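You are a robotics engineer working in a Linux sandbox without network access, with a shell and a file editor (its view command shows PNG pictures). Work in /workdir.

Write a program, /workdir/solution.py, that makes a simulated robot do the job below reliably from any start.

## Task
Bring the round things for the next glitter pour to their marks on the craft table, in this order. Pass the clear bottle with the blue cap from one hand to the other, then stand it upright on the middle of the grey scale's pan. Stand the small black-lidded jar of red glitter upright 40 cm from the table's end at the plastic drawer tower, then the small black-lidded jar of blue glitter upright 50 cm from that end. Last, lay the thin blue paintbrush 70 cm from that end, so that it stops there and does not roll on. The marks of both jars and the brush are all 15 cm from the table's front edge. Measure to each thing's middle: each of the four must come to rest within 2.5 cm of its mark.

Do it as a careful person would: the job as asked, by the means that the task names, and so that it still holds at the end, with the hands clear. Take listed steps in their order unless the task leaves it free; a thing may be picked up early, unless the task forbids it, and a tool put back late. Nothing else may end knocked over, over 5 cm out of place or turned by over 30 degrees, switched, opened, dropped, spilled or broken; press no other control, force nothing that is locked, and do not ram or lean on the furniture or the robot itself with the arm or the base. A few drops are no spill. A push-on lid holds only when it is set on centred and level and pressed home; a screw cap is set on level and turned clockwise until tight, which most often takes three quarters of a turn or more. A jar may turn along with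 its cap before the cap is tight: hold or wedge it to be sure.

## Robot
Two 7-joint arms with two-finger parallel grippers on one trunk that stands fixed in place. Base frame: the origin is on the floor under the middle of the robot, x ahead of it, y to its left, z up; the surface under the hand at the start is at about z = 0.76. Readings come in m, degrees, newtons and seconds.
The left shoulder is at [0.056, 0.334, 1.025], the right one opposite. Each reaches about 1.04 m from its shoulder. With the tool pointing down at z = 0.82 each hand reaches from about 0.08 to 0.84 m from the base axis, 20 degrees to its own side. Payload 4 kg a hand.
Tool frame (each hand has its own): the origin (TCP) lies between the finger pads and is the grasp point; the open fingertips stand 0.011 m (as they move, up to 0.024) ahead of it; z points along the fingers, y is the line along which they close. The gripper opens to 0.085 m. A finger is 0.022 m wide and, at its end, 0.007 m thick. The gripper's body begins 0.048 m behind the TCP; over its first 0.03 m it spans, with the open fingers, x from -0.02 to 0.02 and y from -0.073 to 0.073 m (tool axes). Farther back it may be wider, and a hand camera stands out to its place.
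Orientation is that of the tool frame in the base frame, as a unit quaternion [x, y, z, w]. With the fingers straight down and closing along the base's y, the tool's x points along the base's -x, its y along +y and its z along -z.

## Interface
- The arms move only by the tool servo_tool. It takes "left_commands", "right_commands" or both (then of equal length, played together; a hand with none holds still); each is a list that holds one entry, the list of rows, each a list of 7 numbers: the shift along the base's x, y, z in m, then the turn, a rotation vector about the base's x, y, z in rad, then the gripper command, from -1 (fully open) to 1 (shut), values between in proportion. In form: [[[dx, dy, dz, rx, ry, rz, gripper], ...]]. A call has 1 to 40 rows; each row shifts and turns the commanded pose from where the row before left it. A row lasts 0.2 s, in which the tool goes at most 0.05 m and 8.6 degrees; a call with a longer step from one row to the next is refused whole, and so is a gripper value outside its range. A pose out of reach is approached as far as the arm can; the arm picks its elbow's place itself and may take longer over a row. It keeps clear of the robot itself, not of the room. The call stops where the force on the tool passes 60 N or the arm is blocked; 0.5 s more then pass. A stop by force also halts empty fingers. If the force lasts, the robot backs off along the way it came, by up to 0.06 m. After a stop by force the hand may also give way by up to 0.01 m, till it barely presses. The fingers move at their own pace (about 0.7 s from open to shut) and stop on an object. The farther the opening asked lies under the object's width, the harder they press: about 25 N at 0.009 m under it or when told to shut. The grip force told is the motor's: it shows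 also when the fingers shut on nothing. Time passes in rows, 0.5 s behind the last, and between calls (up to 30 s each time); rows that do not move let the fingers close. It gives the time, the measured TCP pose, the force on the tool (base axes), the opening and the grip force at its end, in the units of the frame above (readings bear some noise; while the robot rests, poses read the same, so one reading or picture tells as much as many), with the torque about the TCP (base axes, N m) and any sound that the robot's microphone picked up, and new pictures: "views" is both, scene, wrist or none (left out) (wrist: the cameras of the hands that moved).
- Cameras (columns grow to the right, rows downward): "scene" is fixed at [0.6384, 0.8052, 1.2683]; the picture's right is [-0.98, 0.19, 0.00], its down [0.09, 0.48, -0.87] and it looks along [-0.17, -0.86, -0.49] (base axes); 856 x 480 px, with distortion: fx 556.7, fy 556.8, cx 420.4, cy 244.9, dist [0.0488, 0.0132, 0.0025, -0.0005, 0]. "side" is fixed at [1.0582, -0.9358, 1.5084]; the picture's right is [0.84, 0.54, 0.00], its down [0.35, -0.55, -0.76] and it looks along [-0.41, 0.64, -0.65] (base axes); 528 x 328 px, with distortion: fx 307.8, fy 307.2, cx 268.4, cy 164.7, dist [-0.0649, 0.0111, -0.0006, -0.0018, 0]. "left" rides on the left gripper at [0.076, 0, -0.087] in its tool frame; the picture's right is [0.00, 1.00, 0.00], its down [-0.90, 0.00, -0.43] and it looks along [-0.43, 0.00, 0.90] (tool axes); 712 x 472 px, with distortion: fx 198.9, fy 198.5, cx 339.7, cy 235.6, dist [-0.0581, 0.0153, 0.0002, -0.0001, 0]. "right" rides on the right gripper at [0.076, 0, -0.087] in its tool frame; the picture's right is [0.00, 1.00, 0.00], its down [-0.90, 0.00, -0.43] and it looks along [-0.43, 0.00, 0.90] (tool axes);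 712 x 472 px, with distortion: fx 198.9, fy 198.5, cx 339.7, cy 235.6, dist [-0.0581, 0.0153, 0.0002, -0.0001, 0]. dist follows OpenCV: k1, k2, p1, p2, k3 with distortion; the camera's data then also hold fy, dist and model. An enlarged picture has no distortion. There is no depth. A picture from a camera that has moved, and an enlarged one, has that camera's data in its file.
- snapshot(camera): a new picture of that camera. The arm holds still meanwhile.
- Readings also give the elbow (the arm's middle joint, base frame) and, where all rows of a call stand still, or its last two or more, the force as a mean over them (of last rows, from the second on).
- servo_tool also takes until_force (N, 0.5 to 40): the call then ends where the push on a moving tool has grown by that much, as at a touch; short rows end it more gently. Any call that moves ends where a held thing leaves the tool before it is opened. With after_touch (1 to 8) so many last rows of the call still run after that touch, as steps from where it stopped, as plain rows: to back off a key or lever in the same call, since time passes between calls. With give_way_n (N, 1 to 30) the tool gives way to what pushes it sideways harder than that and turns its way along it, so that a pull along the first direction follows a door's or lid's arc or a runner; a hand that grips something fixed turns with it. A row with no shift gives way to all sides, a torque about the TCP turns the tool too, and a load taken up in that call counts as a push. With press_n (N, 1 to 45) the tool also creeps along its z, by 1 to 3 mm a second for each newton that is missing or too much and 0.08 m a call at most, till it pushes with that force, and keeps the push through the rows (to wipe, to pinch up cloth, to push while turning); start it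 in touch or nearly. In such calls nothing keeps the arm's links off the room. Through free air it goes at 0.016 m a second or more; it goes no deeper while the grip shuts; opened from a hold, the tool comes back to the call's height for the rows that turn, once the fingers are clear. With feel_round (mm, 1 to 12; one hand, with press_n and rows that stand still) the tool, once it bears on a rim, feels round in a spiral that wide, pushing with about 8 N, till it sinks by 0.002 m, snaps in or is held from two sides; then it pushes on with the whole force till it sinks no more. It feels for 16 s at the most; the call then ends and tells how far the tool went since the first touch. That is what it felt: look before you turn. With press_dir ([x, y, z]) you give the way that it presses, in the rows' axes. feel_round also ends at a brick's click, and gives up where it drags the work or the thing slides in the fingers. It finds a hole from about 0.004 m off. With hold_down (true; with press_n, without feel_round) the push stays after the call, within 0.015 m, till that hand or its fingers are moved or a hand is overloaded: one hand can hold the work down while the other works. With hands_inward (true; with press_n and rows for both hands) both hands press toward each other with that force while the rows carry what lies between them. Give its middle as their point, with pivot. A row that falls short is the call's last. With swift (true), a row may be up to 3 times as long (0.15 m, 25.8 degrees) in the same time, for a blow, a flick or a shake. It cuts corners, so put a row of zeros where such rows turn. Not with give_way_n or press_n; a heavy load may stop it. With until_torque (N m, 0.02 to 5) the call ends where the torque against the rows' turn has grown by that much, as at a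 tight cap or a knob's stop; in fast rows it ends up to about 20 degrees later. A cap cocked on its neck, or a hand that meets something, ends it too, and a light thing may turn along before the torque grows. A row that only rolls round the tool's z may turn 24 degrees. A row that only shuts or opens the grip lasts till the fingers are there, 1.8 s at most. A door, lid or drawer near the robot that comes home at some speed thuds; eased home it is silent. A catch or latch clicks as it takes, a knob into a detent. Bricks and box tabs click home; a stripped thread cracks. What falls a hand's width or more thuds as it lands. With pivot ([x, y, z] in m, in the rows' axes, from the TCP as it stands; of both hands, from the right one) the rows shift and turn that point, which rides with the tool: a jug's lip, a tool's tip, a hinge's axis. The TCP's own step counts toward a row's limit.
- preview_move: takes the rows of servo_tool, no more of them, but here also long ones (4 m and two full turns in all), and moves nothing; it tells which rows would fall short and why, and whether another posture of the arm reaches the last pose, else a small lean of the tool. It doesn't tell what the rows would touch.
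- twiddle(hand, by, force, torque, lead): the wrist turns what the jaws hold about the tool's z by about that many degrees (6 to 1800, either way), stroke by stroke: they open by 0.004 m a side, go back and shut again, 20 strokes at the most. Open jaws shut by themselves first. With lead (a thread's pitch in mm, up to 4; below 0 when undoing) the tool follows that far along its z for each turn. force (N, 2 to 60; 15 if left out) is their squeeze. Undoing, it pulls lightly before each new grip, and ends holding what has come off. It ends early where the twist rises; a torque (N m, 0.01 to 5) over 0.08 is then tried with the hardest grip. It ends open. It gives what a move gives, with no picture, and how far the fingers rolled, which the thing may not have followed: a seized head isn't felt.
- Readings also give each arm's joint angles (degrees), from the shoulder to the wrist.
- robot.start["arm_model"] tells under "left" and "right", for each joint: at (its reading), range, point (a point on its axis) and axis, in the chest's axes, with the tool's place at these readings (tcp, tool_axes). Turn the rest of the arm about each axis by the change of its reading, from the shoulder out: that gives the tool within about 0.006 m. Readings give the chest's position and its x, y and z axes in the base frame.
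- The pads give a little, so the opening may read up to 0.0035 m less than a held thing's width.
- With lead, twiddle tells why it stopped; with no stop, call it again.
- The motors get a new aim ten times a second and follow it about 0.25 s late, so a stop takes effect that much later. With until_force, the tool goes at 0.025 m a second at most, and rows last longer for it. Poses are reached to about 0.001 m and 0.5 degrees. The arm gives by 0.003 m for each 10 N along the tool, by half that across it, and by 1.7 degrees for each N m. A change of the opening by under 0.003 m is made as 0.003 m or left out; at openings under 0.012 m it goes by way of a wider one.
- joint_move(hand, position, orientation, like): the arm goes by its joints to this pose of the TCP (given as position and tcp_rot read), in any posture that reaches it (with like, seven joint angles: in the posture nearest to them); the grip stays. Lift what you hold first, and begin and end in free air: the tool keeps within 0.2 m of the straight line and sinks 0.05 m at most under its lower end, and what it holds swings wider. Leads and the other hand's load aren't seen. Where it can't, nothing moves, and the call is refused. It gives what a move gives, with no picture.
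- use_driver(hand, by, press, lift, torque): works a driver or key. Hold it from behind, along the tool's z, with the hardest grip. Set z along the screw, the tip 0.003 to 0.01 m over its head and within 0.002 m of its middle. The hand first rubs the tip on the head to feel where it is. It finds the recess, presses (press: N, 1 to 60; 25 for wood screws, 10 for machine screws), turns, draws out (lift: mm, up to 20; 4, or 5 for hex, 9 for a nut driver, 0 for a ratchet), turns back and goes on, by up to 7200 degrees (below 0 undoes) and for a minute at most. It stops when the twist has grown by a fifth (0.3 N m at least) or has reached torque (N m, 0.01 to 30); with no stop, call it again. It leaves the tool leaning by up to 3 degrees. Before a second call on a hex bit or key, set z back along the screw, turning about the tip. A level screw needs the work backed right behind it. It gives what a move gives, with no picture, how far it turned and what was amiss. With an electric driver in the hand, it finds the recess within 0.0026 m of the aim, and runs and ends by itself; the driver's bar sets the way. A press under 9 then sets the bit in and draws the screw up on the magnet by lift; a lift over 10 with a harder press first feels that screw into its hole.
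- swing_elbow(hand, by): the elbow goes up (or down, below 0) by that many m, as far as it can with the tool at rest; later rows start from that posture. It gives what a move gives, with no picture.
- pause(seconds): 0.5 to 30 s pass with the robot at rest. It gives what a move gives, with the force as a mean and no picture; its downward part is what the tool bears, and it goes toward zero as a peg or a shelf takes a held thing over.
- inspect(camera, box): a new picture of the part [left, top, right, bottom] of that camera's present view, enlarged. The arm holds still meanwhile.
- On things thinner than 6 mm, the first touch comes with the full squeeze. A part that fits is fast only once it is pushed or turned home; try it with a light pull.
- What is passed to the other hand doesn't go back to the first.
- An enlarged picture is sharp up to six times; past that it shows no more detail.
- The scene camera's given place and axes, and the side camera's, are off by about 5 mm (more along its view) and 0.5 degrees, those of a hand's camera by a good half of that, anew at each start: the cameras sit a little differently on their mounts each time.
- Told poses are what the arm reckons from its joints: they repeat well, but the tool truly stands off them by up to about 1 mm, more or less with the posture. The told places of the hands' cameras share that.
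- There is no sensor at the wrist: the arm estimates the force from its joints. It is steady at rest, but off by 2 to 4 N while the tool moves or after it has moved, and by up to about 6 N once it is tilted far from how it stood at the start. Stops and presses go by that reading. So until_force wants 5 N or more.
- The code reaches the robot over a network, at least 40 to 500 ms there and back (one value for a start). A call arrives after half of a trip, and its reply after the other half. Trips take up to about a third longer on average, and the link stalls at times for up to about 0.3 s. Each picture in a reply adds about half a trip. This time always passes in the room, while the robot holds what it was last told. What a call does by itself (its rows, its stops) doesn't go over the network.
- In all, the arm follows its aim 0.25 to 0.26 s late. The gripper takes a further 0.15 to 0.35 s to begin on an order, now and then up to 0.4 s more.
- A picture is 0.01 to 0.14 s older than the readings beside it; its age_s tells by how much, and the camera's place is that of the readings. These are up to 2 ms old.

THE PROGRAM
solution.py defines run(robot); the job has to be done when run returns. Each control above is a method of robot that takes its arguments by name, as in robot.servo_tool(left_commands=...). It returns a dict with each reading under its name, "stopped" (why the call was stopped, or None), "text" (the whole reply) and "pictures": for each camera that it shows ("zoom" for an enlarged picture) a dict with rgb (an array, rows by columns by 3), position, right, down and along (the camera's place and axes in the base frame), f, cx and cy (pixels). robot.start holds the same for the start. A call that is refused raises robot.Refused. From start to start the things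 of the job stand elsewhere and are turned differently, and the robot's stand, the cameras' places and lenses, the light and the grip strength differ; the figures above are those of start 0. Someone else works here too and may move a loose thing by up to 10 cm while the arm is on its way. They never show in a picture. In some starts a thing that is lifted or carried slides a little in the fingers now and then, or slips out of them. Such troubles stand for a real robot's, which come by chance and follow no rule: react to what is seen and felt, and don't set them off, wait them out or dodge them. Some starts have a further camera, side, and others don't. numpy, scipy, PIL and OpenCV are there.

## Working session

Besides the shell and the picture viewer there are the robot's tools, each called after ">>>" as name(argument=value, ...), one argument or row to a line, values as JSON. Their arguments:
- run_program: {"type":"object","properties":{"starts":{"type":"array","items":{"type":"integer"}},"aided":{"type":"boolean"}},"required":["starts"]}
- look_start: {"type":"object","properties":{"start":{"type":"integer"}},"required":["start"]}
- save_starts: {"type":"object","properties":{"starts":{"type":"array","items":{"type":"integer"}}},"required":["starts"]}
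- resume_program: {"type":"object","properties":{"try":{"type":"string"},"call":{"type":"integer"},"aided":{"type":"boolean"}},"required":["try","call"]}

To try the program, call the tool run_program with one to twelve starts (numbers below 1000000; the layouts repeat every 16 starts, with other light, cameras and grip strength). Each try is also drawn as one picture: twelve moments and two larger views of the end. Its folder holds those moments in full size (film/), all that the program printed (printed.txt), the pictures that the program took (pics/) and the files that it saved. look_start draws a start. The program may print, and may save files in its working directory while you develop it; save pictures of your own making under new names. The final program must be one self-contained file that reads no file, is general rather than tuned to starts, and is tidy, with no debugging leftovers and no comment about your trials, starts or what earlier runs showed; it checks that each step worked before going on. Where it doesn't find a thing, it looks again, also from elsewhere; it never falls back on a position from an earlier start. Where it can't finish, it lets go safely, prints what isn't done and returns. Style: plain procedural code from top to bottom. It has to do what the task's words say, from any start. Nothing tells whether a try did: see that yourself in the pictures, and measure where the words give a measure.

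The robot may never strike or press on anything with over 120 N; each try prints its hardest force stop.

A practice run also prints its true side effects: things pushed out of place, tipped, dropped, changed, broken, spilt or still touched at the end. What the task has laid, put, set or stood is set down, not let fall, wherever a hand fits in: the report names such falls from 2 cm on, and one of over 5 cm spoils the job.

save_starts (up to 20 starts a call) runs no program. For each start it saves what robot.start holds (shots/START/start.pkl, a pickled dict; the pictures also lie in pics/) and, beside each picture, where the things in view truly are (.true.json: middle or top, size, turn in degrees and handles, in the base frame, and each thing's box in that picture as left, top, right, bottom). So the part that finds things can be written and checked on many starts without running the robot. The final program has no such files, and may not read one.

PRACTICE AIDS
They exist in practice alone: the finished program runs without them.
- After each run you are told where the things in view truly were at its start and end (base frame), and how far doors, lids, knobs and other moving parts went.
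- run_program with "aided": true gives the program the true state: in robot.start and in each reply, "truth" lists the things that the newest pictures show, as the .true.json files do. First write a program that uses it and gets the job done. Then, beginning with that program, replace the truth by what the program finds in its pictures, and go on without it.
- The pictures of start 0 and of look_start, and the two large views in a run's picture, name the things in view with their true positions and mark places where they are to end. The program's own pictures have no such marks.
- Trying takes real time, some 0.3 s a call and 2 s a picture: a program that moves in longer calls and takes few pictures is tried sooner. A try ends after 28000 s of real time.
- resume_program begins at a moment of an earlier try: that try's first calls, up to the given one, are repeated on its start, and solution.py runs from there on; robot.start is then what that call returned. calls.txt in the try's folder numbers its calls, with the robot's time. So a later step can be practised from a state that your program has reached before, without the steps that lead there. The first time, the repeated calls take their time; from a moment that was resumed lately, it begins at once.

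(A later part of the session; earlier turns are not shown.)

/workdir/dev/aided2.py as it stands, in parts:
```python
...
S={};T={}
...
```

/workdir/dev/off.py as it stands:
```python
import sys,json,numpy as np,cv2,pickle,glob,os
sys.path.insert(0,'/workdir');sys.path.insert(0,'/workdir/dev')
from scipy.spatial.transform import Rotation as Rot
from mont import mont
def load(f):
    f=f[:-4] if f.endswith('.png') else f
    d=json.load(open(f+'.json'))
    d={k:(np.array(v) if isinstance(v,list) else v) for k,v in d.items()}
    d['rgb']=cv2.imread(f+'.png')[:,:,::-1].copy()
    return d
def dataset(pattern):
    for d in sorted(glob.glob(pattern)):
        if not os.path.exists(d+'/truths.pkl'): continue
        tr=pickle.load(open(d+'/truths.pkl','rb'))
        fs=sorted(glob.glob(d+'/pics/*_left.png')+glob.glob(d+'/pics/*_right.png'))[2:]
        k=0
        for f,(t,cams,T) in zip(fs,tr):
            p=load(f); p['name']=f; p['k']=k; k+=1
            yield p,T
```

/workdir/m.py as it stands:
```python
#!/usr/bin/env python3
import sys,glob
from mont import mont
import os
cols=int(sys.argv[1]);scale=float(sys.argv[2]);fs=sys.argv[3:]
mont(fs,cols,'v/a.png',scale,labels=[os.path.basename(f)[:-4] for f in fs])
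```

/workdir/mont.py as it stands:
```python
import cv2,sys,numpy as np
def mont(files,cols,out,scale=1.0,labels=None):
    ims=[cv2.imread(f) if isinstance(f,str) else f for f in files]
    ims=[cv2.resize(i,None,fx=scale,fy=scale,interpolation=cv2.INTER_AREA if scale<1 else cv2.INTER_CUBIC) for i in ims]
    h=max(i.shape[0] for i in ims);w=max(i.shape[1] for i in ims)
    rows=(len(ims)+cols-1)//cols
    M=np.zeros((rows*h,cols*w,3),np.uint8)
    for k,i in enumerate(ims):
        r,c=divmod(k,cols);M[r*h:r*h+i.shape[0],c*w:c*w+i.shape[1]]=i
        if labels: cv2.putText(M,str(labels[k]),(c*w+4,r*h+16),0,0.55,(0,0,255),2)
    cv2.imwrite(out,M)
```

```bash
cd /workdir && python3 m.py 3 0.9 runs/006_start7/pics/00{1_right,2_left,3_left,5_left,8_right,9_right}.png && cat runs/006_start7/log.txt | cut -c1-200 | head -30; cat runs/006_start7/pics/001_right.json; python3 -c "
import pickle
t=pickle.load(open('runs/006_start7/truths.pkl','rb'))
for k,v in t[-1][2].items(): print(k,{a:b for a,b in v.items() if a not in('name','box')})
" | cut -c1-220
```

```text
1.4 right [ 0.43 -0.22  1.08] 170 90 err 1 0 j [ -6  12 -28  88   6  81 148] F [-0.8, -0.2, -0.3] w 0.0851   
3.9 left [0.47 0.48 1.08] -140 90 err 1 0 j [-34  18 -18  79   6  84 155] F [1.3, 0.7, -1.2] w 0.0851   
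7.7 left [0.48 0.12 1.05] -160 90 err 2 0 j [  7  26 -31  76  14  82 122] F [0.4, 1.5, -0.9] w 0.0851   
10.8 left [0.613 0.27  1.03 ] -130 90 err 2 0 j [ -4  37 -21  59  12  86 116] F [0.4, -0.2, -2.3] w 0.0851   
23.2 left JOINT [0.47 0.25 1.08] -75 20 err 1 [-30  55 -28 125  65 -45  10] [-26.8, 23.6, 5.8, 111.7, 114.4, -88.6, -41.7] None
25.9 right [ 0.529 -0.243  1.   ] 105 90 err 0 0 j [  1  26 -14  82   6  73  89] F [-0.5, 0.8, -0.8] w 0.0704   
27.6 right [ 0.529 -0.243  0.945] 105 90 err 1 0 j [  2  29 -14  89   8  63  88] F [0.4, -0.4, -1.2] w 0.0704   
29.1 right [ 0.529 -0.243  0.912] 105 90 err 1 0 j [  2  31 -13  92   8  58  87] F [-0.4, 0.8, -0.7] w 0.0704   
31.1 right grip 0.0314 23.4 REL resin bottle [ 0  0 79] tilt 0 yaw -86.0
32.6 right [ 0.529 -0.243  0.945] 105 90 err 1 0 j [  1  29 -14  88   7  64  88] F [-0.7, -0.3, -2.8] w 0.0314 REL resin bottle [-1  0 79] tilt 0 yaw -86.0  
34.5 right [ 0.44  -0.243  0.945] 105 90 err 0 0 j [  1  18 -16 105   6  57  86] F [-0.2, -0.3, -1.5] w 0.0314 REL resin bottle [ 0  0 79] tilt 0 yaw -86.0  
36.1 right [ 0.44  -0.149  0.945] 105 90 err 1 0 j [ 13  22 -18 100   8  59  72] F [0.3, -0.3, -3.5] w 0.0314 REL resin bottle [-1  0 79] tilt 0 yaw -86.0  
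37.8 right [ 0.44  -0.054  0.945] 105 90 err 2 0 j [ 25  28 -16  90   8  63  62] F [0.1, -1.2, -2.7] w 0.0314 REL resin bottle [-1  0 79] tilt 0 yaw -86.0  
39.7 right [0.44  0.04  0.945] 105 90 err 1 0 j [ 35  36 -16  77  10  69  53] F [0.0, 0.3, -3.4] w 0.0314 REL resin bottle [-1  0 79] tilt 0 yaw -86.0  
41.6 left [0.408 0.158 0.928] -75 20 err 1 1 j [-21  40   2 136  98 -72  -4] F [1.2, -0.1, 2.3] w 0.0851 REL resin bottle [-16  -1 137] tilt 0 yaw -86.0  
43.1 left [0.416 0.129 0.848] -75 20 err 1 0 j [-17  55  -1 135  87 -69  10] F [0.8, -2.0, 0.9] w 0.0851 REL resin bottle [50  0 80] tilt 0 yaw -86.0  
45.2 left [0.439 0.042 0.848] -75 20 err 0 0 j [ -5  56  -8 132  71 -66  10] F [-1.2, 1.0, 1.4] w 0.0851 REL resin bottle [19  0 -4] tilt 0 yaw -86.0  
47.9 left grip 0.0563 23.0 REL resin bottle [19  0 -4] tilt 0 yaw -86.0
49.6 right grip 0.0605 0.0 REL resin bottle [ 0  0 79] tilt 0 yaw -86.0
51.4 right [0.44  0.04  1.006] 105 90 err 0 0 j [ 35  33 -17  70  10  78  54] F [-0.7, -0.1, -0.6] w 0.0605 REL resin bottle [  0   0 139] tilt 0 yaw -86.0  
53.2 right [ 0.48 -0.15  1.05] 120 90 err 1 0 j [  9  22 -20  80   7  79  91] F [0.2, -0.6, 0.3] w 0.0605 REL resin bottle [182  60 185] tilt 0 yaw -86.0  
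55.3 left [0.475 0.136 0.847] -65 20 err 1 0 j [-15  56  -2 133  76 -70   9] F [-0.7, 0.9, 2.6] w 0.0563 REL resin bottle [19  0 -3] tilt 1 yaw -76.0  
57.4 left [0.51  0.23  0.847] -55 20 err 1 0 j [-24  55   2 130  79 -73   6] F [0.7, 0.6, 1.3] w 0.0563 REL resin bottle [19  1 -3] tilt 0 yaw -66.0  
58.6 left [0.51  0.23  0.846] -55 20 err 0 0 j [-24  55   2 130  79 -73   6] F [0.7, 0.6, 1.2] w 0.0563 REL resin bottle [19  0 -3] tilt 0 yaw -66.0  
60.5 left [0.577 0.243 0.847] -37 20 err 0 1 j [-19  56  -3 134  52 -74   8] F [-1.8, -0.1, -0.8] w 0.0557 REL resin bottle [17  1 -4] tilt 1 yaw -51.0  
62.5 left [0.643 0.257 0.847] -18 20 err 1 0 j [ -9  56  -7 132  21 -74   8] F [-1.7, 0.6, 0.3] w 0.0557 REL resin bottle [17  1 -5] tilt 1 yaw -33.0  
64.2 left [0.71  0.27  0.847] 0 20 err 1 0 j [  2  56  -9 121 -11 -68   9] F [-0.3, 2.1, -2.1] w 0.0557 REL resin bottle [17  1 -5] tilt 1 yaw -14.0  
66.2 left [0.711 0.27  0.818] 0 20 err 17 0 j [  2  58  -9 121 -10 -69   8] F [-0.9, 1.2, 1.1] w 0.0557 REL resin bottle [17  0 -5] tilt 0 yaw -15.0 stopped in row 5 (left hand): the force on the tool
68.0 left grip 0.0851 0.1 REL resin bottle [16  0 -5] tilt 0 yaw -15.0
69.6 left [0.641 0.27  0.865] 0 20 err 1 0 j [  3  53 -10 134 -11 -78   7] F [1.6, 1.3, 0.3] w 0.0851   
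{"position": [0.3542, -0.2079, 1.1672], "right": [0.1693, 0.9856, 0.0028], "down": [0.8887, -0.1539, 0.4319], "along": [0.4261, -0.0706, -0.9019], "f": 198.9, "cx": 339.7, "cy": 235.6, "fy": 198.5, "dist": [-0.0581, 0.0153, 0.0002, -0.0001, 0], "model": "radial", "age_s": 0.025}resin bottle {'centre': [0.712, 0.27, 0.852], 'size': [0.058, 0.058, 0.148], 'yaw': -15.0, 'tilt': 0, 'foot_top_z': [0.778, 0.926]}
kitchen scale pan {'top': [0.713, 0.27, 0.778], 'size': [0.146, 0.14], 'yaw': -90.0}
red glitter jar {'centre': [0.46, 0.299, 0.784], 'size': [0.04, 0.04, 0.048], 'yaw': -94.0, 'tilt': 0, 'foot_top_z': [0.76, 0.808]}
table front strip {'top': [0.44, -0.2, 0.76], 'size': [1.12, 0.25], 'yaw': -90.0}
blue glitter jar {'centre': [0.462, 0.198, 0.784], 'size': [0.04, 0.04, 0.048], 'yaw': -82.0, 'tilt': 0, 'foot_top_z': [0.76, 0.808]}
art brush {'centre': [0.464, -0.202, 0.765], 'size': [0.225, 0.009, 0.01], 'yaw': -90.0, 'tilt': 36, 'foot_top_z': [0.757, 0.772]}
kitchen scale tare button {'centre': [0.609, 0.215, 0.779], 'handles': [[0.609, 0.215, 0.781]], 'moves': 'slides', 'axis': [0.0, 0.0, -1.0], 'now': -0.0, 'shut_open': [0.0, 0.002]}
silver glitter jar {'centre': [0.52, 0.39, 0.784], 'size': [0.04, 0.04, 0.048], 'yaw': -90.0, 'tilt': 0, 'foot_top_z': [0.76, 0.808]}
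kitchen scale {'centre': [0.695, 0.27, 0.769], 'size': [0.17, 0.22, 0.018], 'yaw': -90.0, 'tilt': 0, 'foot_top_z': [0.76, 0.778]}
mixing cup {'centre': [0.65, 0.45, 0.803], 'size': [0.082, 0.08, 0.085], 'yaw': -90.0, 'tilt': 0, 'foot_top_z': [0.76, 0.845]}
letter mould left edge {'centre': [0.693, 0.066, 0.765], 'moves': 'turns', 'axis': [-1.0, 0.0, 0.0], 'pivot': [0.695, 0.027, 0.76], 'now': 0.0, 'shut_open': [0.0, 80.0]}
stir stick {'centre': [0.466, 0.54, 0.761], 'size': [0.15, 0.018, 0.002], 'yaw': -89.0, 'tilt': 0, 'foot_top_z': [0.76, 0.762]}
timer dial {'centre': [0.365, 0.64, 0.808], 'moves': 'turns', 'axis': [0.0, 0.0, -1.0], 'pivot': [0.365, 0.64, 0.799], 'now': 0.0, 'shut_open': [0.0, 355.0]}
kitchen timer {'centre': [0.365, 0.64, 0.777], 'size': [0.062, 0.062, 0.034], 'yaw': -90.0, 'tilt': 0, 'foot_top_z': [0.76, 0.794]}
letter mould {'centre': [0.695, 0.0, 0.765], 'size': [0.054, 0.112, 0.01], 'yaw': -90.0, 'tilt': 0, 'foot_top_z': [0.76, 0.769]}
resin l letter {'centre': [0.669, -0.074, 0.766], 'size': [0.027, 0.04, 0.006], 'yaw': -90.0, 'tilt': 0, 'foot_top_z': [0.762, 0.769]}
batch cup {'centre': [0.765, 0.46, 0.798], 'size': [0.078, 0.076, 0.075], 'yaw': -90.0, 'tilt': 0, 'foot_top_z': [0.76, 0.835]}
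charm mould {'centre': [0.695, -0.23, 0.764], 'size': [0.08, 0.115, 0.008], 'yaw': -90.0, 'tilt': 0, 'foot_top_z': [0.76, 0.767]}
charm mould right edge {'centre': [0.695, -0.293, 0.762], 'moves': 'turns', 'axis': [1.0, 0.0, 0.0], 'pivot': [0.695, -0.27, 0.76], 'now': -0.0, 'shut_open': [0.0, 80.0]}
charm mould left edge {'centre': [0.695, -0.168, 0.762], 'moves': 'turns', 'axis': [-1.0, 0.0, 0.0], 'pivot': [0.695, -0.19, 0.76], 'now': 0.0, 'shut_open': [0.0, 80.0]}
white resin blank {'centre': [0.723, -0.268, 0.765], 'size': [0.066, 0.035, 0.004], 'yaw': -90.0, 'tilt': 0, 'foot_top_z': [0.763, 0.767]}
round flag charm {'centre': [0.722, -0.188, 0.765], 'size': [0.05, 0.05, 0.004], 'yaw': -90.0, 'tilt': 0, 'foot_top_z': [0.763, 0.767]}
letter mould right edge {'centre': [0.694, -0.068, 0.765], 'moves': 'turns', 'axis': [1.0, 0.0, 0.0], 'pivot': [0.695, -0.027, 0.76], 'now': 0.0, 'shut_open': [0.0, 80.0]}
block mould {'centre': [0.73, -0.385, 0.773], 'size': [0.085, 0.062, 0.026], 'yaw': -86.0, 'tilt': 0, 'foot_top_z': [0.76, 0.786]}
alcohol bottle {'centre': [0.87, 0.17, 0.834], 'size': [0.058, 0.058, 0.148], 'yaw': -90.0, 'tilt': 0, 'foot_top_z': [0.76, 0.908]}
coaster mould {'centre': [0.65, -0.485, 0.768], 'size': [0.1, 0.1, 0.017], 'yaw': -90.0, 'tilt': 0, 'foot_top_z': [0.76, 0.777]}
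```

View /workdir/v/a.png

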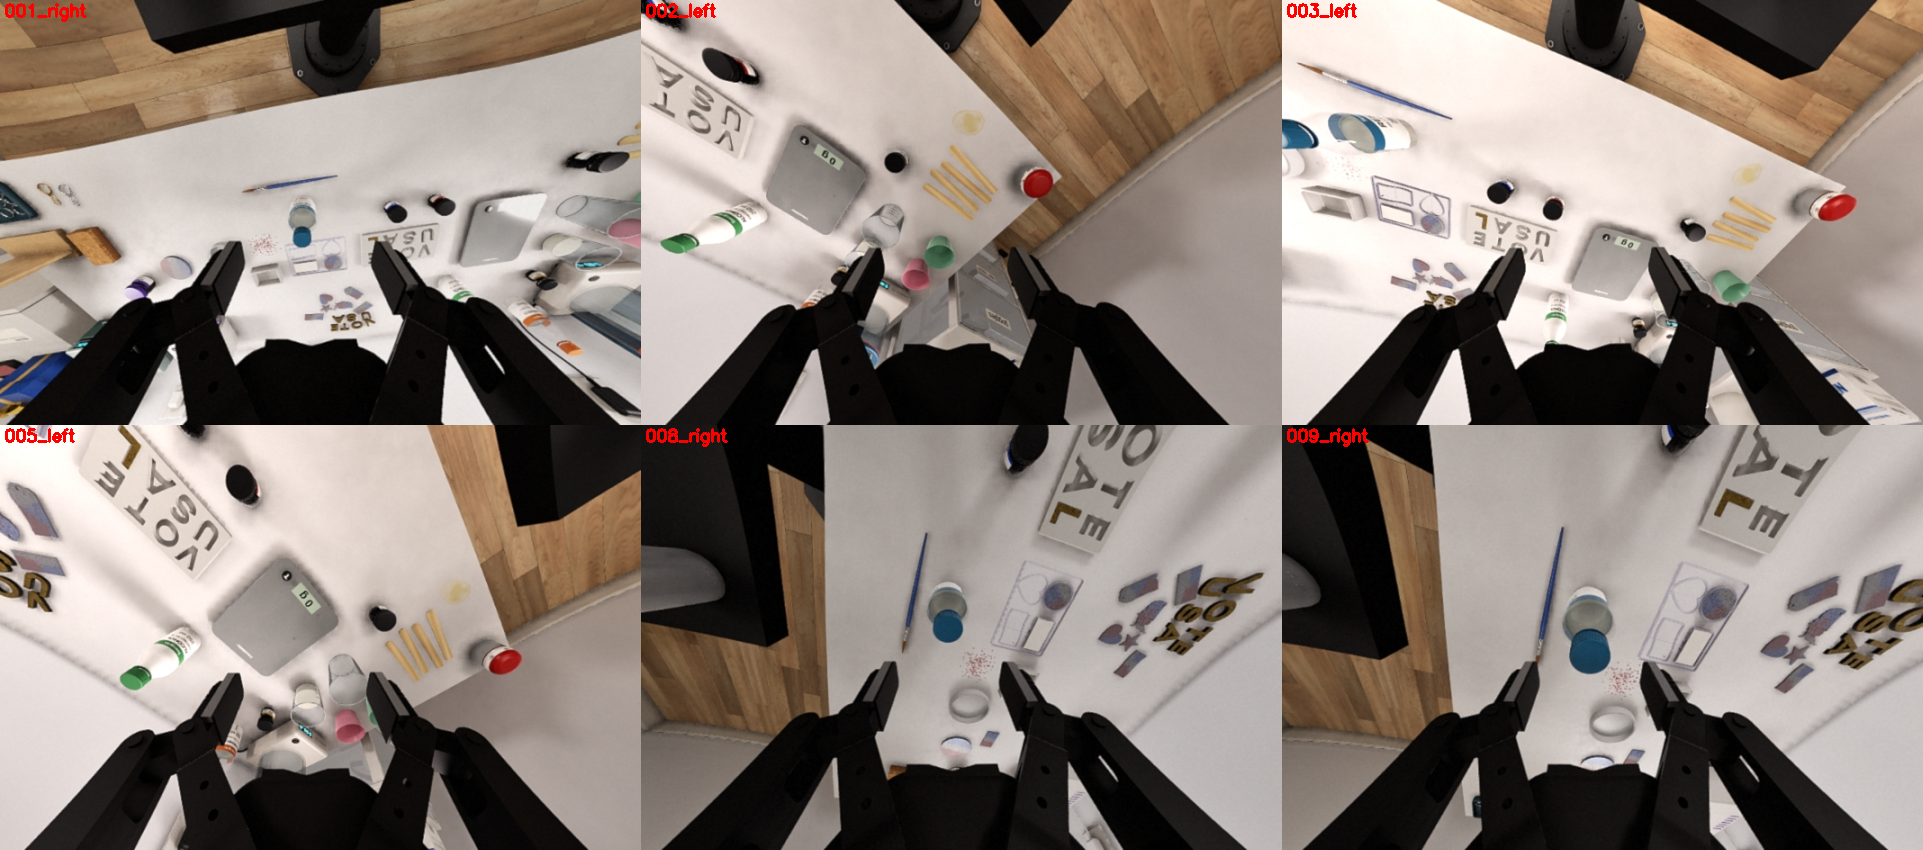

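```bash
cd /workdir && python3 m.py 4 0.68 runs/006_start7/pics/0{13_right,21_left,22_left,27_right,31_left,40_left,45_left,46_left,47_left,49_left,61_left,77_left,80_right,81_right,85_right,94_right}.png; python3 - <<'E'
import json,glob
for s in range(16):
    T={}
    for f in glob.glob(f'shots/{s}/pics/*.true.json'):
        d=json.load(open(f)); d=d if isinstance(d,list) else d.get('things',d)
        for t in d: T[t['name']]=t
    fs=T['table front strip']['top']; fr=fs[0]-.13; en=fs[1]+.9
    o=[]
    for n in('resin bottle','red glitter jar','blue glitter jar','silver glitter jar','art brush','kitchen scale'):
        t=T.get(n); o.append('%.2f,%.2f,%4d'%(t['centre'][0]-fr,en-t['centre'][1],t['yaw']) if t else '      -       ')
    print('%2d %.2f %.2f'%(s,fr,en),' | '.join(o))
E
```

```text
 0 0.36 0.70 0.24,0.81, -18 | 0.26,0.62, -90 | 0.26,0.73, -90 | 0.21,0.31, -90 | 0.15,0.97, -90 |       -       
 1 0.31 0.75 0.18,1.06,-145 | 0.26,0.62, -90 | 0.26,0.73, -90 | 0.21,0.31, -90 | 0.11,0.98, -90 | 0.38,0.43, -90
 2 0.31 0.65 0.19,0.62, -73 | 0.26,0.62, -90 | 0.26,0.73, -90 | 0.21,0.31, -90 | 0.18,0.96, -90 |       -       
 3 0.41 0.75 0.04,0.95,-164 | 0.26,0.62, -90 | 0.26,0.73, -90 | 0.21,0.31, -90 | 0.17,0.95, -90 |       -       
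 4 0.31 0.65 0.10,0.89, -59 | 0.26,0.62, -90 | 0.26,0.73, -90 | 0.21,0.31, -90 | 0.19,0.96, -90 | 0.38,0.43, -90
 5 0.31 0.70 0.25,0.94, -75 | 0.26,0.62, -90 | 0.26,0.73, -90 | 0.21,0.31, -90 | 0.17,0.97, -90 | 0.38,0.43, -90
 6 0.41 0.70 0.19,0.82, -32 | 0.26,0.62, -90 | 0.26,0.73, -90 | 0.21,0.31, -90 | 0.13,0.94, -90 | 0.39,0.43, -90
 7 0.31 0.70 0.22,0.94, -86 | 0.26,0.62, -90 | 0.26,0.73, -90 | 0.21,0.31, -90 | 0.16,0.96, -90 | 0.38,0.43, -90
 8 0.41 0.70 0.03,0.77,  17 | 0.26,0.62, -90 | 0.26,0.73, -90 | 0.21,0.31, -90 | 0.13,0.94, -90 | 0.39,0.43, -90
 9 0.41 0.65 0.18,0.77, -32 | 0.26,0.62, -90 | 0.26,0.73, -90 | 0.21,0.31, -90 | 0.18,0.94, -90 |       -       
10 0.36 0.70 0.22,0.80, -98 | 0.26,0.62, -90 | 0.26,0.73, -90 | 0.21,0.31, -90 | 0.11,0.94, -90 |       -       
11 0.36 0.65 0.19,0.91, 141 | 0.26,0.62, -90 | 0.26,0.73, -90 | 0.21,0.31, -90 | 0.12,0.96, -90 |       -       
12 0.41 0.65 0.25,0.82,  87 | 0.26,0.62, -90 | 0.26,0.73, -90 | 0.21,0.31, -90 | 0.17,0.96, -90 | 0.39,0.43, -90
13 0.31 0.70 0.26,1.03, -66 | 0.26,0.62, -90 | 0.26,0.73, -90 | 0.21,0.31, -90 | 0.10,0.96, -90 | 0.38,0.43, -90
14 0.41 0.75 0.25,0.91,  23 | 0.26,0.62, -90 | 0.26,0.73, -90 | 0.21,0.31, -90 | 0.15,0.97, -90 |       -       
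15 0.36 0.75 0.03,0.82, -20 | 0.26,0.62, -90 | 0.26,0.73, -90 | 0.21,0.31, -90 | 0.18,0.98, -90 | 0.39,0.43, -90
```

View /workdir/v/a.png

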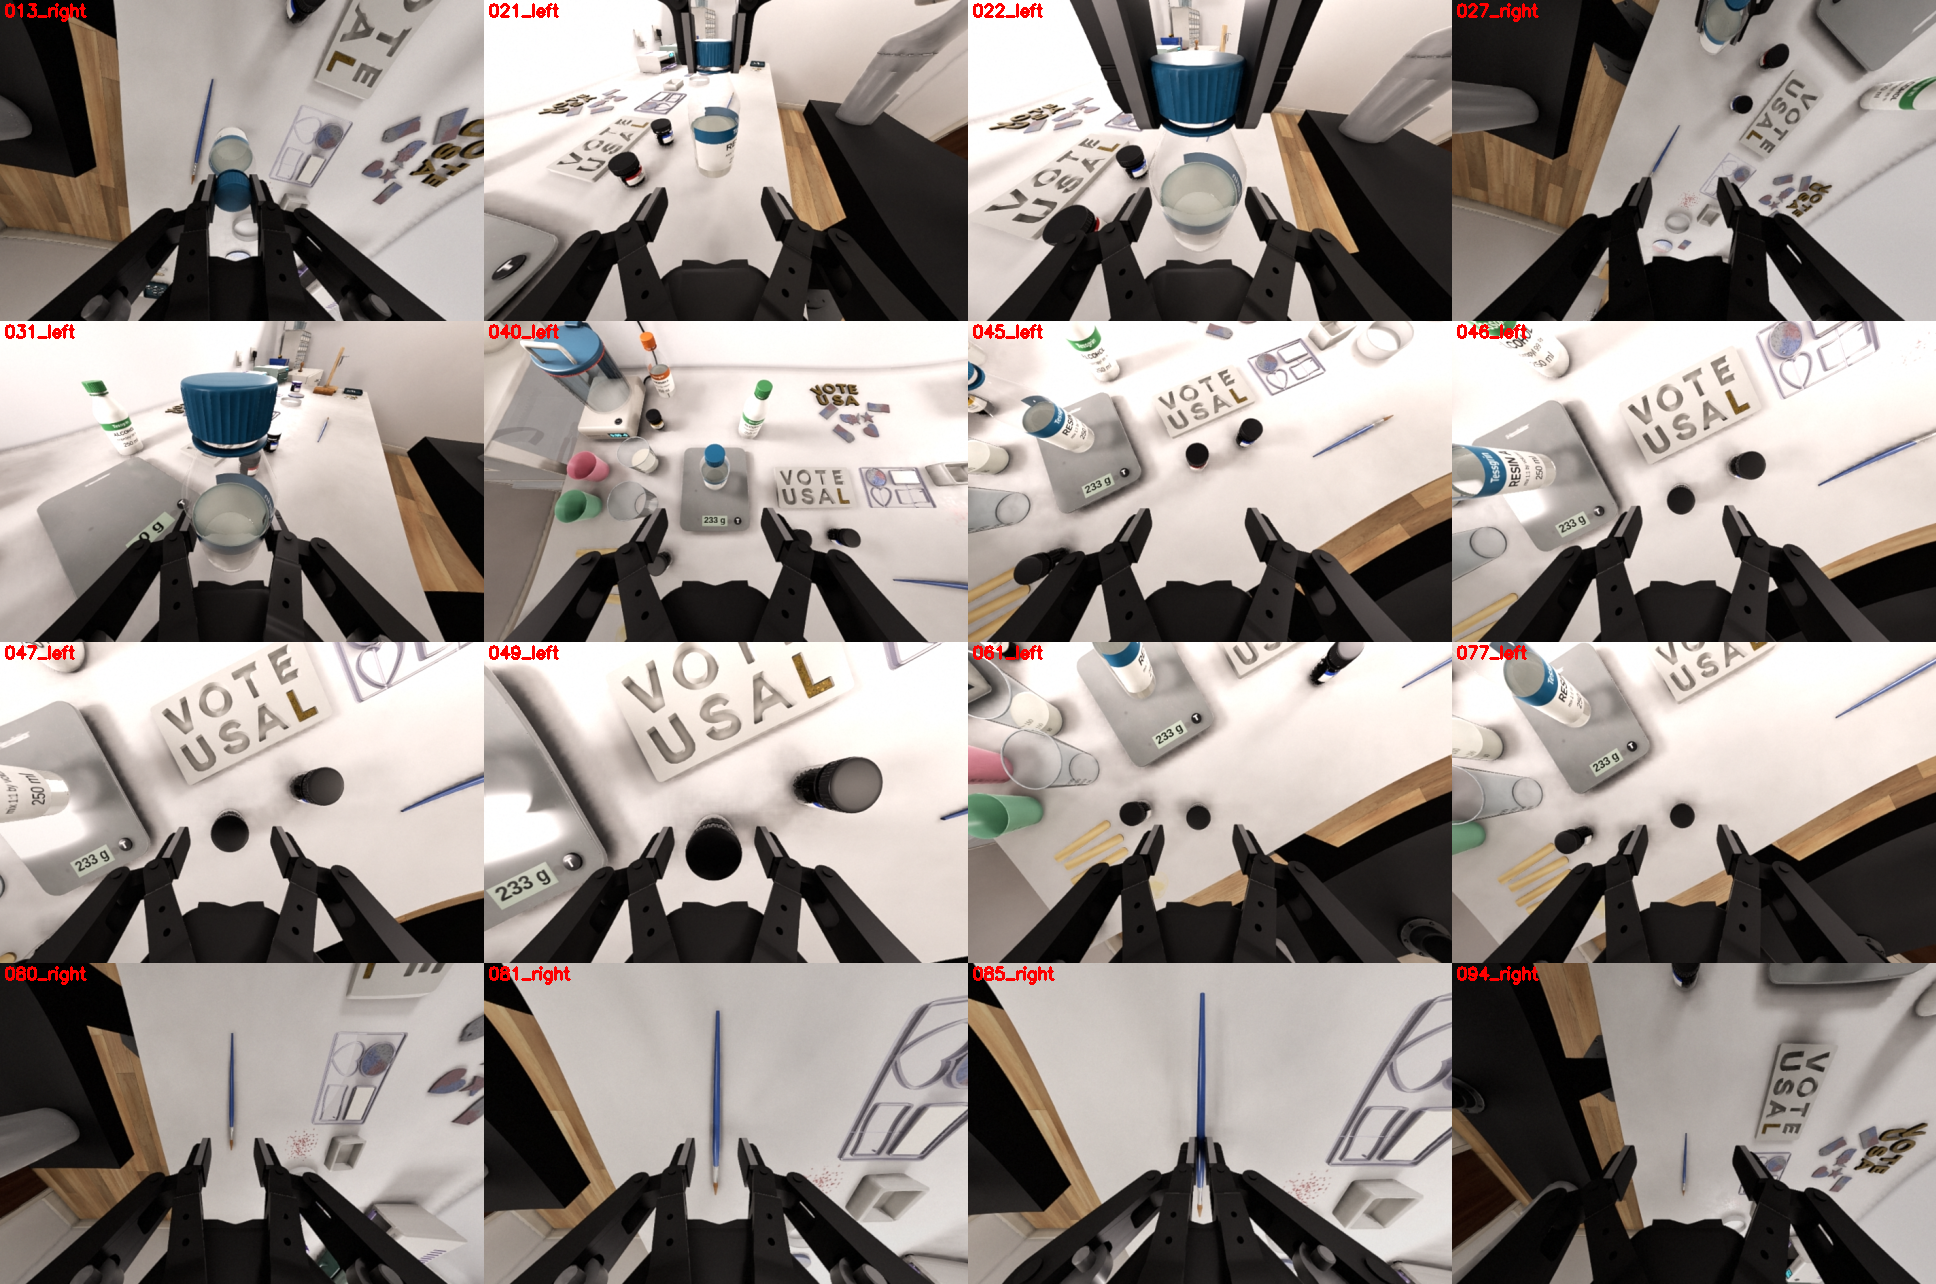

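```bash
cd /workdir && mkdir -p src && cat > src/p1.py <<'E'
import cv2
import numpy as np
from scipy import ndimage
from scipy.spatial.transform import Rotation

TABLE = 0.76
SCALE_SIZE = np.array([0.22, 0.17])
SCALE_HEIGHT = 0.018
PAN_SHIFT = 0.018
CAP_RADIUS = 0.016
BOTTLE_HEIGHT = 0.151
JAR_RADIUS = 0.02
JAR_HEIGHT = 0.051
BRUSH_RADIUS = 0.0045


def unit(degrees):
    return np.array([np.cos(np.radians(degrees)), np.sin(np.radians(degrees))])


def ramp(values, low, high):
    return np.clip((values - low) / (high - low), 0, 1)


def project(pic, points):
    """Pixel columns and rows of base-frame points; far outside for those behind the lens."""
    rays = np.asarray(points) - pic["position"]
    depth = np.maximum(rays @ pic["along"], 1e-3)
    x, y = rays @ pic["right"] / depth, rays @ pic["down"] / depth
    k1, k2, p1, p2, k3 = pic.get("dist", np.zeros(5))
    r2 = np.minimum(x * x + y * y, 6.0)
    gain = 1 + r2 * (k1 + r2 * (k2 + r2 * k3))
    u = x * gain + 2 * p1 * x * y + p2 * (r2 + 2 * x * x)
    v = y * gain + 2 * p2 * x * y + p1 * (r2 + 2 * y * y)
    return np.stack([pic["cx"] + pic["f"] * u, pic["cy"] + pic.get("fy", pic["f"]) * v], -1)


def sample(pic, points):
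    """Colours (the table's white is 1) at a grid of points, and which of them are in view."""
    pixels = np.clip(project(pic, points), -9, 9999).astype(np.float32)
    colour = cv2.remap(pic["colour"], pixels, None, cv2.INTER_LINEAR)
    return colour, cv2.remap(pic["clear"], pixels, None, cv2.INTER_NEAREST) > 0


def top_view(pic, centre, half, z, step, yaw=0.0):
    """The picture laid on the level plane at z: colours, in-view mask and each cell's x, y."""
    along, across = (np.arange(-h, h, step) for h in np.broadcast_to(half, 2))
    grid = centre + along[:, None, None] * unit(yaw) + across[None, :, None] * unit(yaw + 90)
    return *sample(pic, np.dstack([grid, np.full(grid.shape[:2], z)])), grid


def prepare(pic, position, rotation, opening):
    """Mask the hand's own gripper out of its picture and balance the colours on the table."""
    pic = dict(pic, colour=pic["rgb"].astype(np.float32))
    pic["clear"] = np.ones(pic["rgb"].shape[:2], np.uint8)
    gap = opening / 2
    finger = [(gap - 0.001, 0.025), (gap + 0.011, 0.025), (gap + 0.04, -0.025), (gap - 0.008, -0.03)]
    link = [(gap - 0.008, -0.02), (gap + 0.04, -0.025), (0.09, -0.085), (0.0, -0.085), (0.0, -0.048)]
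    for side in (-1, 1):
        for outline, depth in ((finger, 0.013), (link, 0.022)):
            corners = [(x, side * y, z) for x in (-depth, depth) for y, z in outline]
            pixels = project(pic, position + rotation.apply(corners)).astype(np.int32)
            cv2.fillConvexPoly(pic["clear"], cv2.convexHull(pixels), 0)
    colour, seen, _ = top_view(pic, position[:2], 0.25, TABLE, 0.005)
    colour = colour[seen] if seen.any() else pic["colour"].reshape(-1, 3)
    darkest = colour.min(1)
    low, high = np.percentile(darkest, [55, 90])
    pic["colour"] /= np.maximum(np.median(colour[(darkest >= low) & (darkest <= high)], 0), 1)
    return pic


def blueness(colour):
    return (colour[..., 2] - colour[..., 0]) / (colour[..., 2] + colour[..., 0] + 0.1)


def tealness(colour):
    red, green, blue = np.moveaxis(colour, -1, 0)
    hue = (green - red) / np.maximum(blue - red, 0.01)
    return ramp(blueness(colour), 0.1, 0.3) * ramp(hue, 0.35, 0.45) * ramp(hue, 1.05, 0.9)


def blackness(colour):
    return ramp(colour.max(-1), 0.65, 0.3)


def find_discs(pic, likeness, radius, z, centre, half):
    """Tops of upright round things at height z, as (score, xy), the best first.

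    Only the rim that is turned away from the camera counts: the thing's own body
    shows behind the rest of it.
    """
    step, margin = 0.001, 0.003
    colour, seen, grid = top_view(pic, centre, np.add(half, radius + margin), z, step)
    like = cv2.GaussianBlur(likeness(colour).astype(np.float32), (0, 0), 1.5)
    slant = (grid - pic["position"][:2]) / (pic["position"][2] - z)
    contrast, weight, hidden = np.zeros((3, *like.shape))
    for way in map(unit, range(0, 360, 12)):
        inner, outer = (tuple(-np.rint(way * r / step).astype(int)) for r in (radius - margin, radius + margin))
        counts = ramp(slant @ way, -0.15, 0.0)
        visible = np.roll(seen, outer, (0, 1))
        contrast += counts * visible * (np.roll(like, inner, (0, 1)) - np.roll(like, outer, (0, 1)))
        weight += counts * visible
        hidden += counts * ~visible
    size = 2 * int((radius - margin) / step) + 1
    disc = cv2.getStructuringElement(cv2.MORPH_ELLIPSE, (size, size)).astype(np.float32)
    filled = cv2.filter2D(like * seen, -1, disc / disc.sum())
    score = filled * contrast / np.maximum(weight + 0.5 * hidden, 1)
    peaks = (score == ndimage.maximum_filter(score, 2 * size)) & (score > 0.2)
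    peaks &= (np.abs(grid - centre) < half).all(-1)
    return sorted(zip(score[peaks], grid[peaks]), key=lambda found: -found[0])
E
cat > dev/data.py <<'E'
import sys; sys.path.insert(0,'/workdir'); sys.path.insert(0,'/workdir/dev')
from off import *
W={4:.07,5:.07,6:.07,7:.031,10:.06,11:.056,14:.075,15:.075,16:.075,17:.065,19:.075,20:.075,21:.075,22:.065}
def toolpose(p):
    Rc=np.c_[p['right'],p['down'],p['along']]; Rt=np.c_[[0,1,0],[-.9,0,-.43],[-.43,0,.9]]
    R=Rot.from_matrix(Rc@np.linalg.inv(Rt)); return p['position']-R.apply([.076,0,-.087]),R
def data(S,pat='/workdir/runs/00[56]_*',ks=None):
    for p,T in dataset(pat):
        if ks is not None and p['k'] not in ks: continue
        w=W.get(p['k'],.085 if p['k']<23 else .04)
        pos,R=toolpose(p); q=S.prepare(p,pos,R,w); q['tcp']=pos; q['tag']=p['name'].split('/')[-3][9:]+':%d'%p['k']
        yield q,T
E
cat > t.py <<'E'
from dev.data import *
import src.p1 as S
ims=[]
for p,T in data(S,'/workdir/runs/006_start7',[0,7,11,16,24,25]):
    im=(np.clip(p['colour']*200,0,255)).astype(np.uint8)[:,:,::-1].copy()
    c,_=cv2.findContours(p['clear'],cv2.RETR_LIST,cv2.CHAIN_APPROX_NONE); cv2.drawContours(im,c,-1,(0,0,255),1); ims.append(im)
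mont(ims,3,'v/a.png',0.8)
E
python3 t.py
```

```text
(no output)
```

View /workdir/v/a.png

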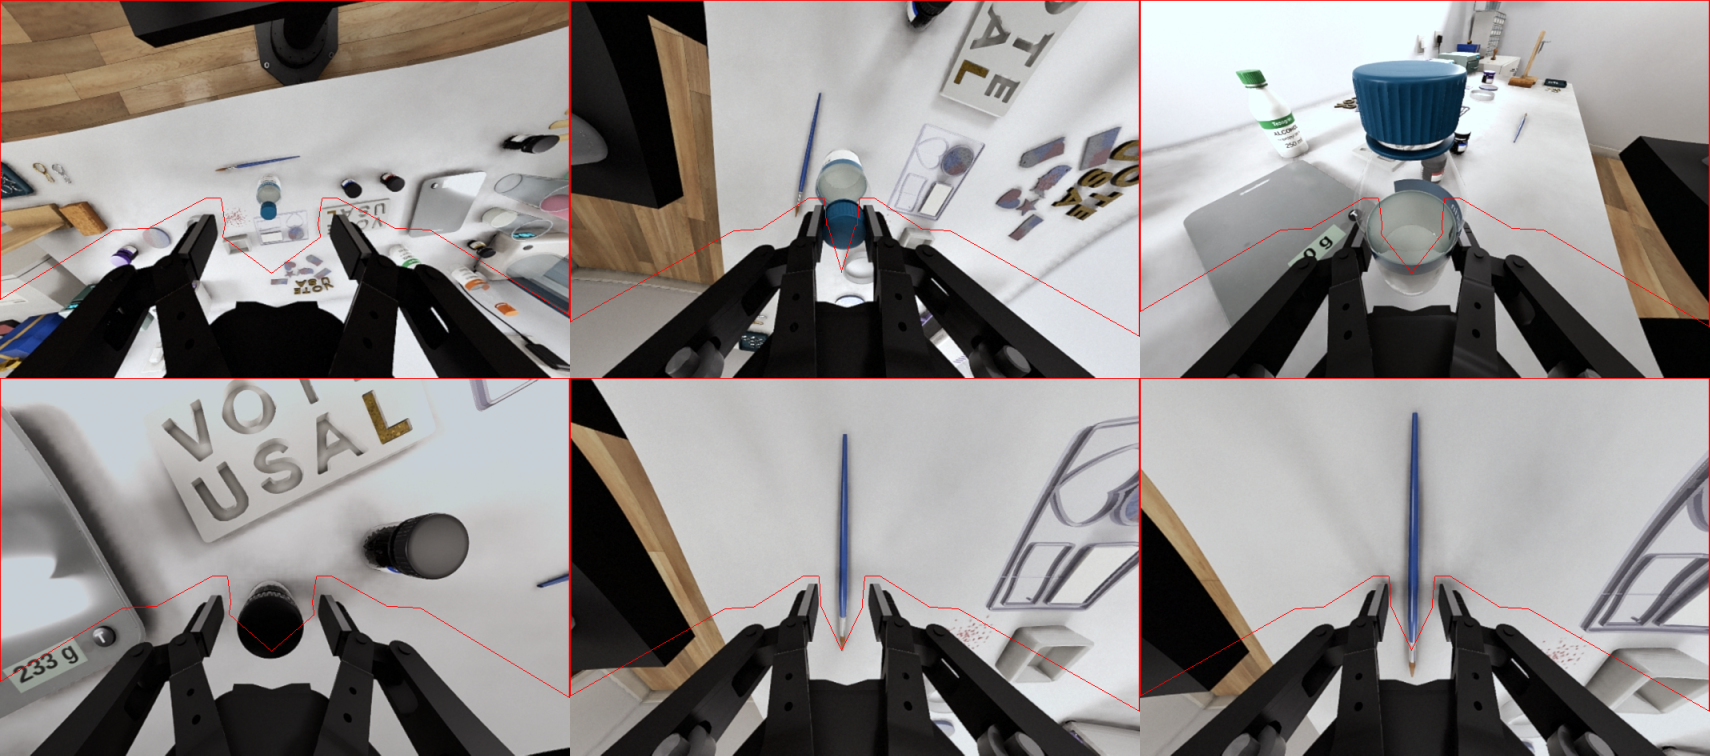

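```bash
cd /workdir && python3 - <<'E'
s=open('src/p1.py').read()
a=s.index('    gap = opening / 2'); b=s.index('    colour, seen, _ = top_view(pic, position')
s=s[:a]+'''    gap, tip = opening / 2, 0.028 - 0.16 * opening
    finger = [(gap - 0.001, tip), (gap + 0.009, tip), (gap + 0.014, -0.03), (gap - 0.002, -0.03)]
    link = [(gap - 0.002, -0.02), (gap + 0.022, -0.022), (0.07, -0.085), (0.005, -0.085)]
    palm = [(0.0, -0.05), (0.04, -0.05), (0.04, -0.09), (0.0, -0.09)]
    for side in (-1, 1):
        for outline, depth in ((finger, 0.012), (link, 0.017), (palm, 0.006)):
            corners = [(x, side * y, z) for x in (-depth, depth) for y, z in outline]
            pixels = project(pic, position + rotation.apply(corners)).astype(np.int32)
            cv2.fillConvexPoly(pic["clear"], cv2.convexHull(pixels), 0)
'''+s[b:]
open('src/p1.py','w').write(s)
E
python3 t.py
cat > t2.py <<'E'
from dev.data import *
import src.p1 as S, time
for p,T in data(S,ks=[0,2,4,5,12]):
    b=T['resin bottle']; z=b['foot_top_z'][0]+.151; c=np.array(b['centre'][:2])
    t=time.time(); f=S.find_discs(p,S.tealness,.016,z,np.array([.6,0]),(.3,.6) )
    print(p['tag'],'%.2f'%(time.time()-t),[(round(float(s),2),np.round((q-c)*1000).astype(int).tolist()) for s,q in f])
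E
python3 t2.py
```

```text
3:0 0.86 [(0.86, [1, 3])]
3:2 0.75 []
3:4 0.74 [(0.9, [1, 4])]
3:5 0.74 [(0.9, [1, 4])]
3:12 0.71 [(0.92, [-2, -3])]
10:0 0.75 [(0.69, [-8, -7])]
10:2 0.70 [(0.89, [-1, 5])]
10:4 0.69 [(0.91, [-3, 3])]
10:5 0.68 [(0.91, [-3, 4])]
10:12 0.75 [(0.92, [-3, 2])]
11:0 0.75 [(0.87, [-1, -4])]
11:2 0.67 []
11:4 0.69 [(0.9, [-3, -2])]
11:5 0.74 [(0.91, [-4, -2])]
11:12 0.74 [(0.92, [0, 2])]
13:0 0.74 [(0.9, [3, -3])]
13:2 0.80 [(0.3, [-52, 125])]
13:4 0.81 [(0.93, [0, -1])]
13:5 0.72 [(0.93, [1, -2])]
13:12 0.71 [(0.92, [1, -1])]
15:0 0.69 [(0.91, [2, -2])]
15:2 0.78 []
15:4 0.74 [(0.92, [0, 0])]
15:5 0.79 [(0.91, [0, 0])]
15:12 0.87 [(0.92, [0, 0])]
7:0 0.80 [(0.9, [-4, -1])]
7:2 0.81 [(0.32, [-1, 20])]
7:4 0.97 [(0.92, [0, 2])]
7:5 0.84 [(0.93, [1, 1])]
7:12 0.89 [(0.92, [-5, 2])]
8:0 0.86 [(0.92, [-3, -7])]
8:2 0.79 []
8:4 0.85 [(0.92, [-5, 4])]
8:5 0.87 [(0.91, [-5, 3])]
8:12 0.94 [(0.92, [-2, -1])]
9:0 0.82 [(0.88, [2, -2]), (0.2, [187, 388])]
9:2 0.90 [(0.91, [0, 7])]
9:4 0.83 [(0.89, [-1, 1])]
9:5 0.73 [(0.88, [-1, 2])]
9:12 0.77 [(0.92, [-5, -2])]
```

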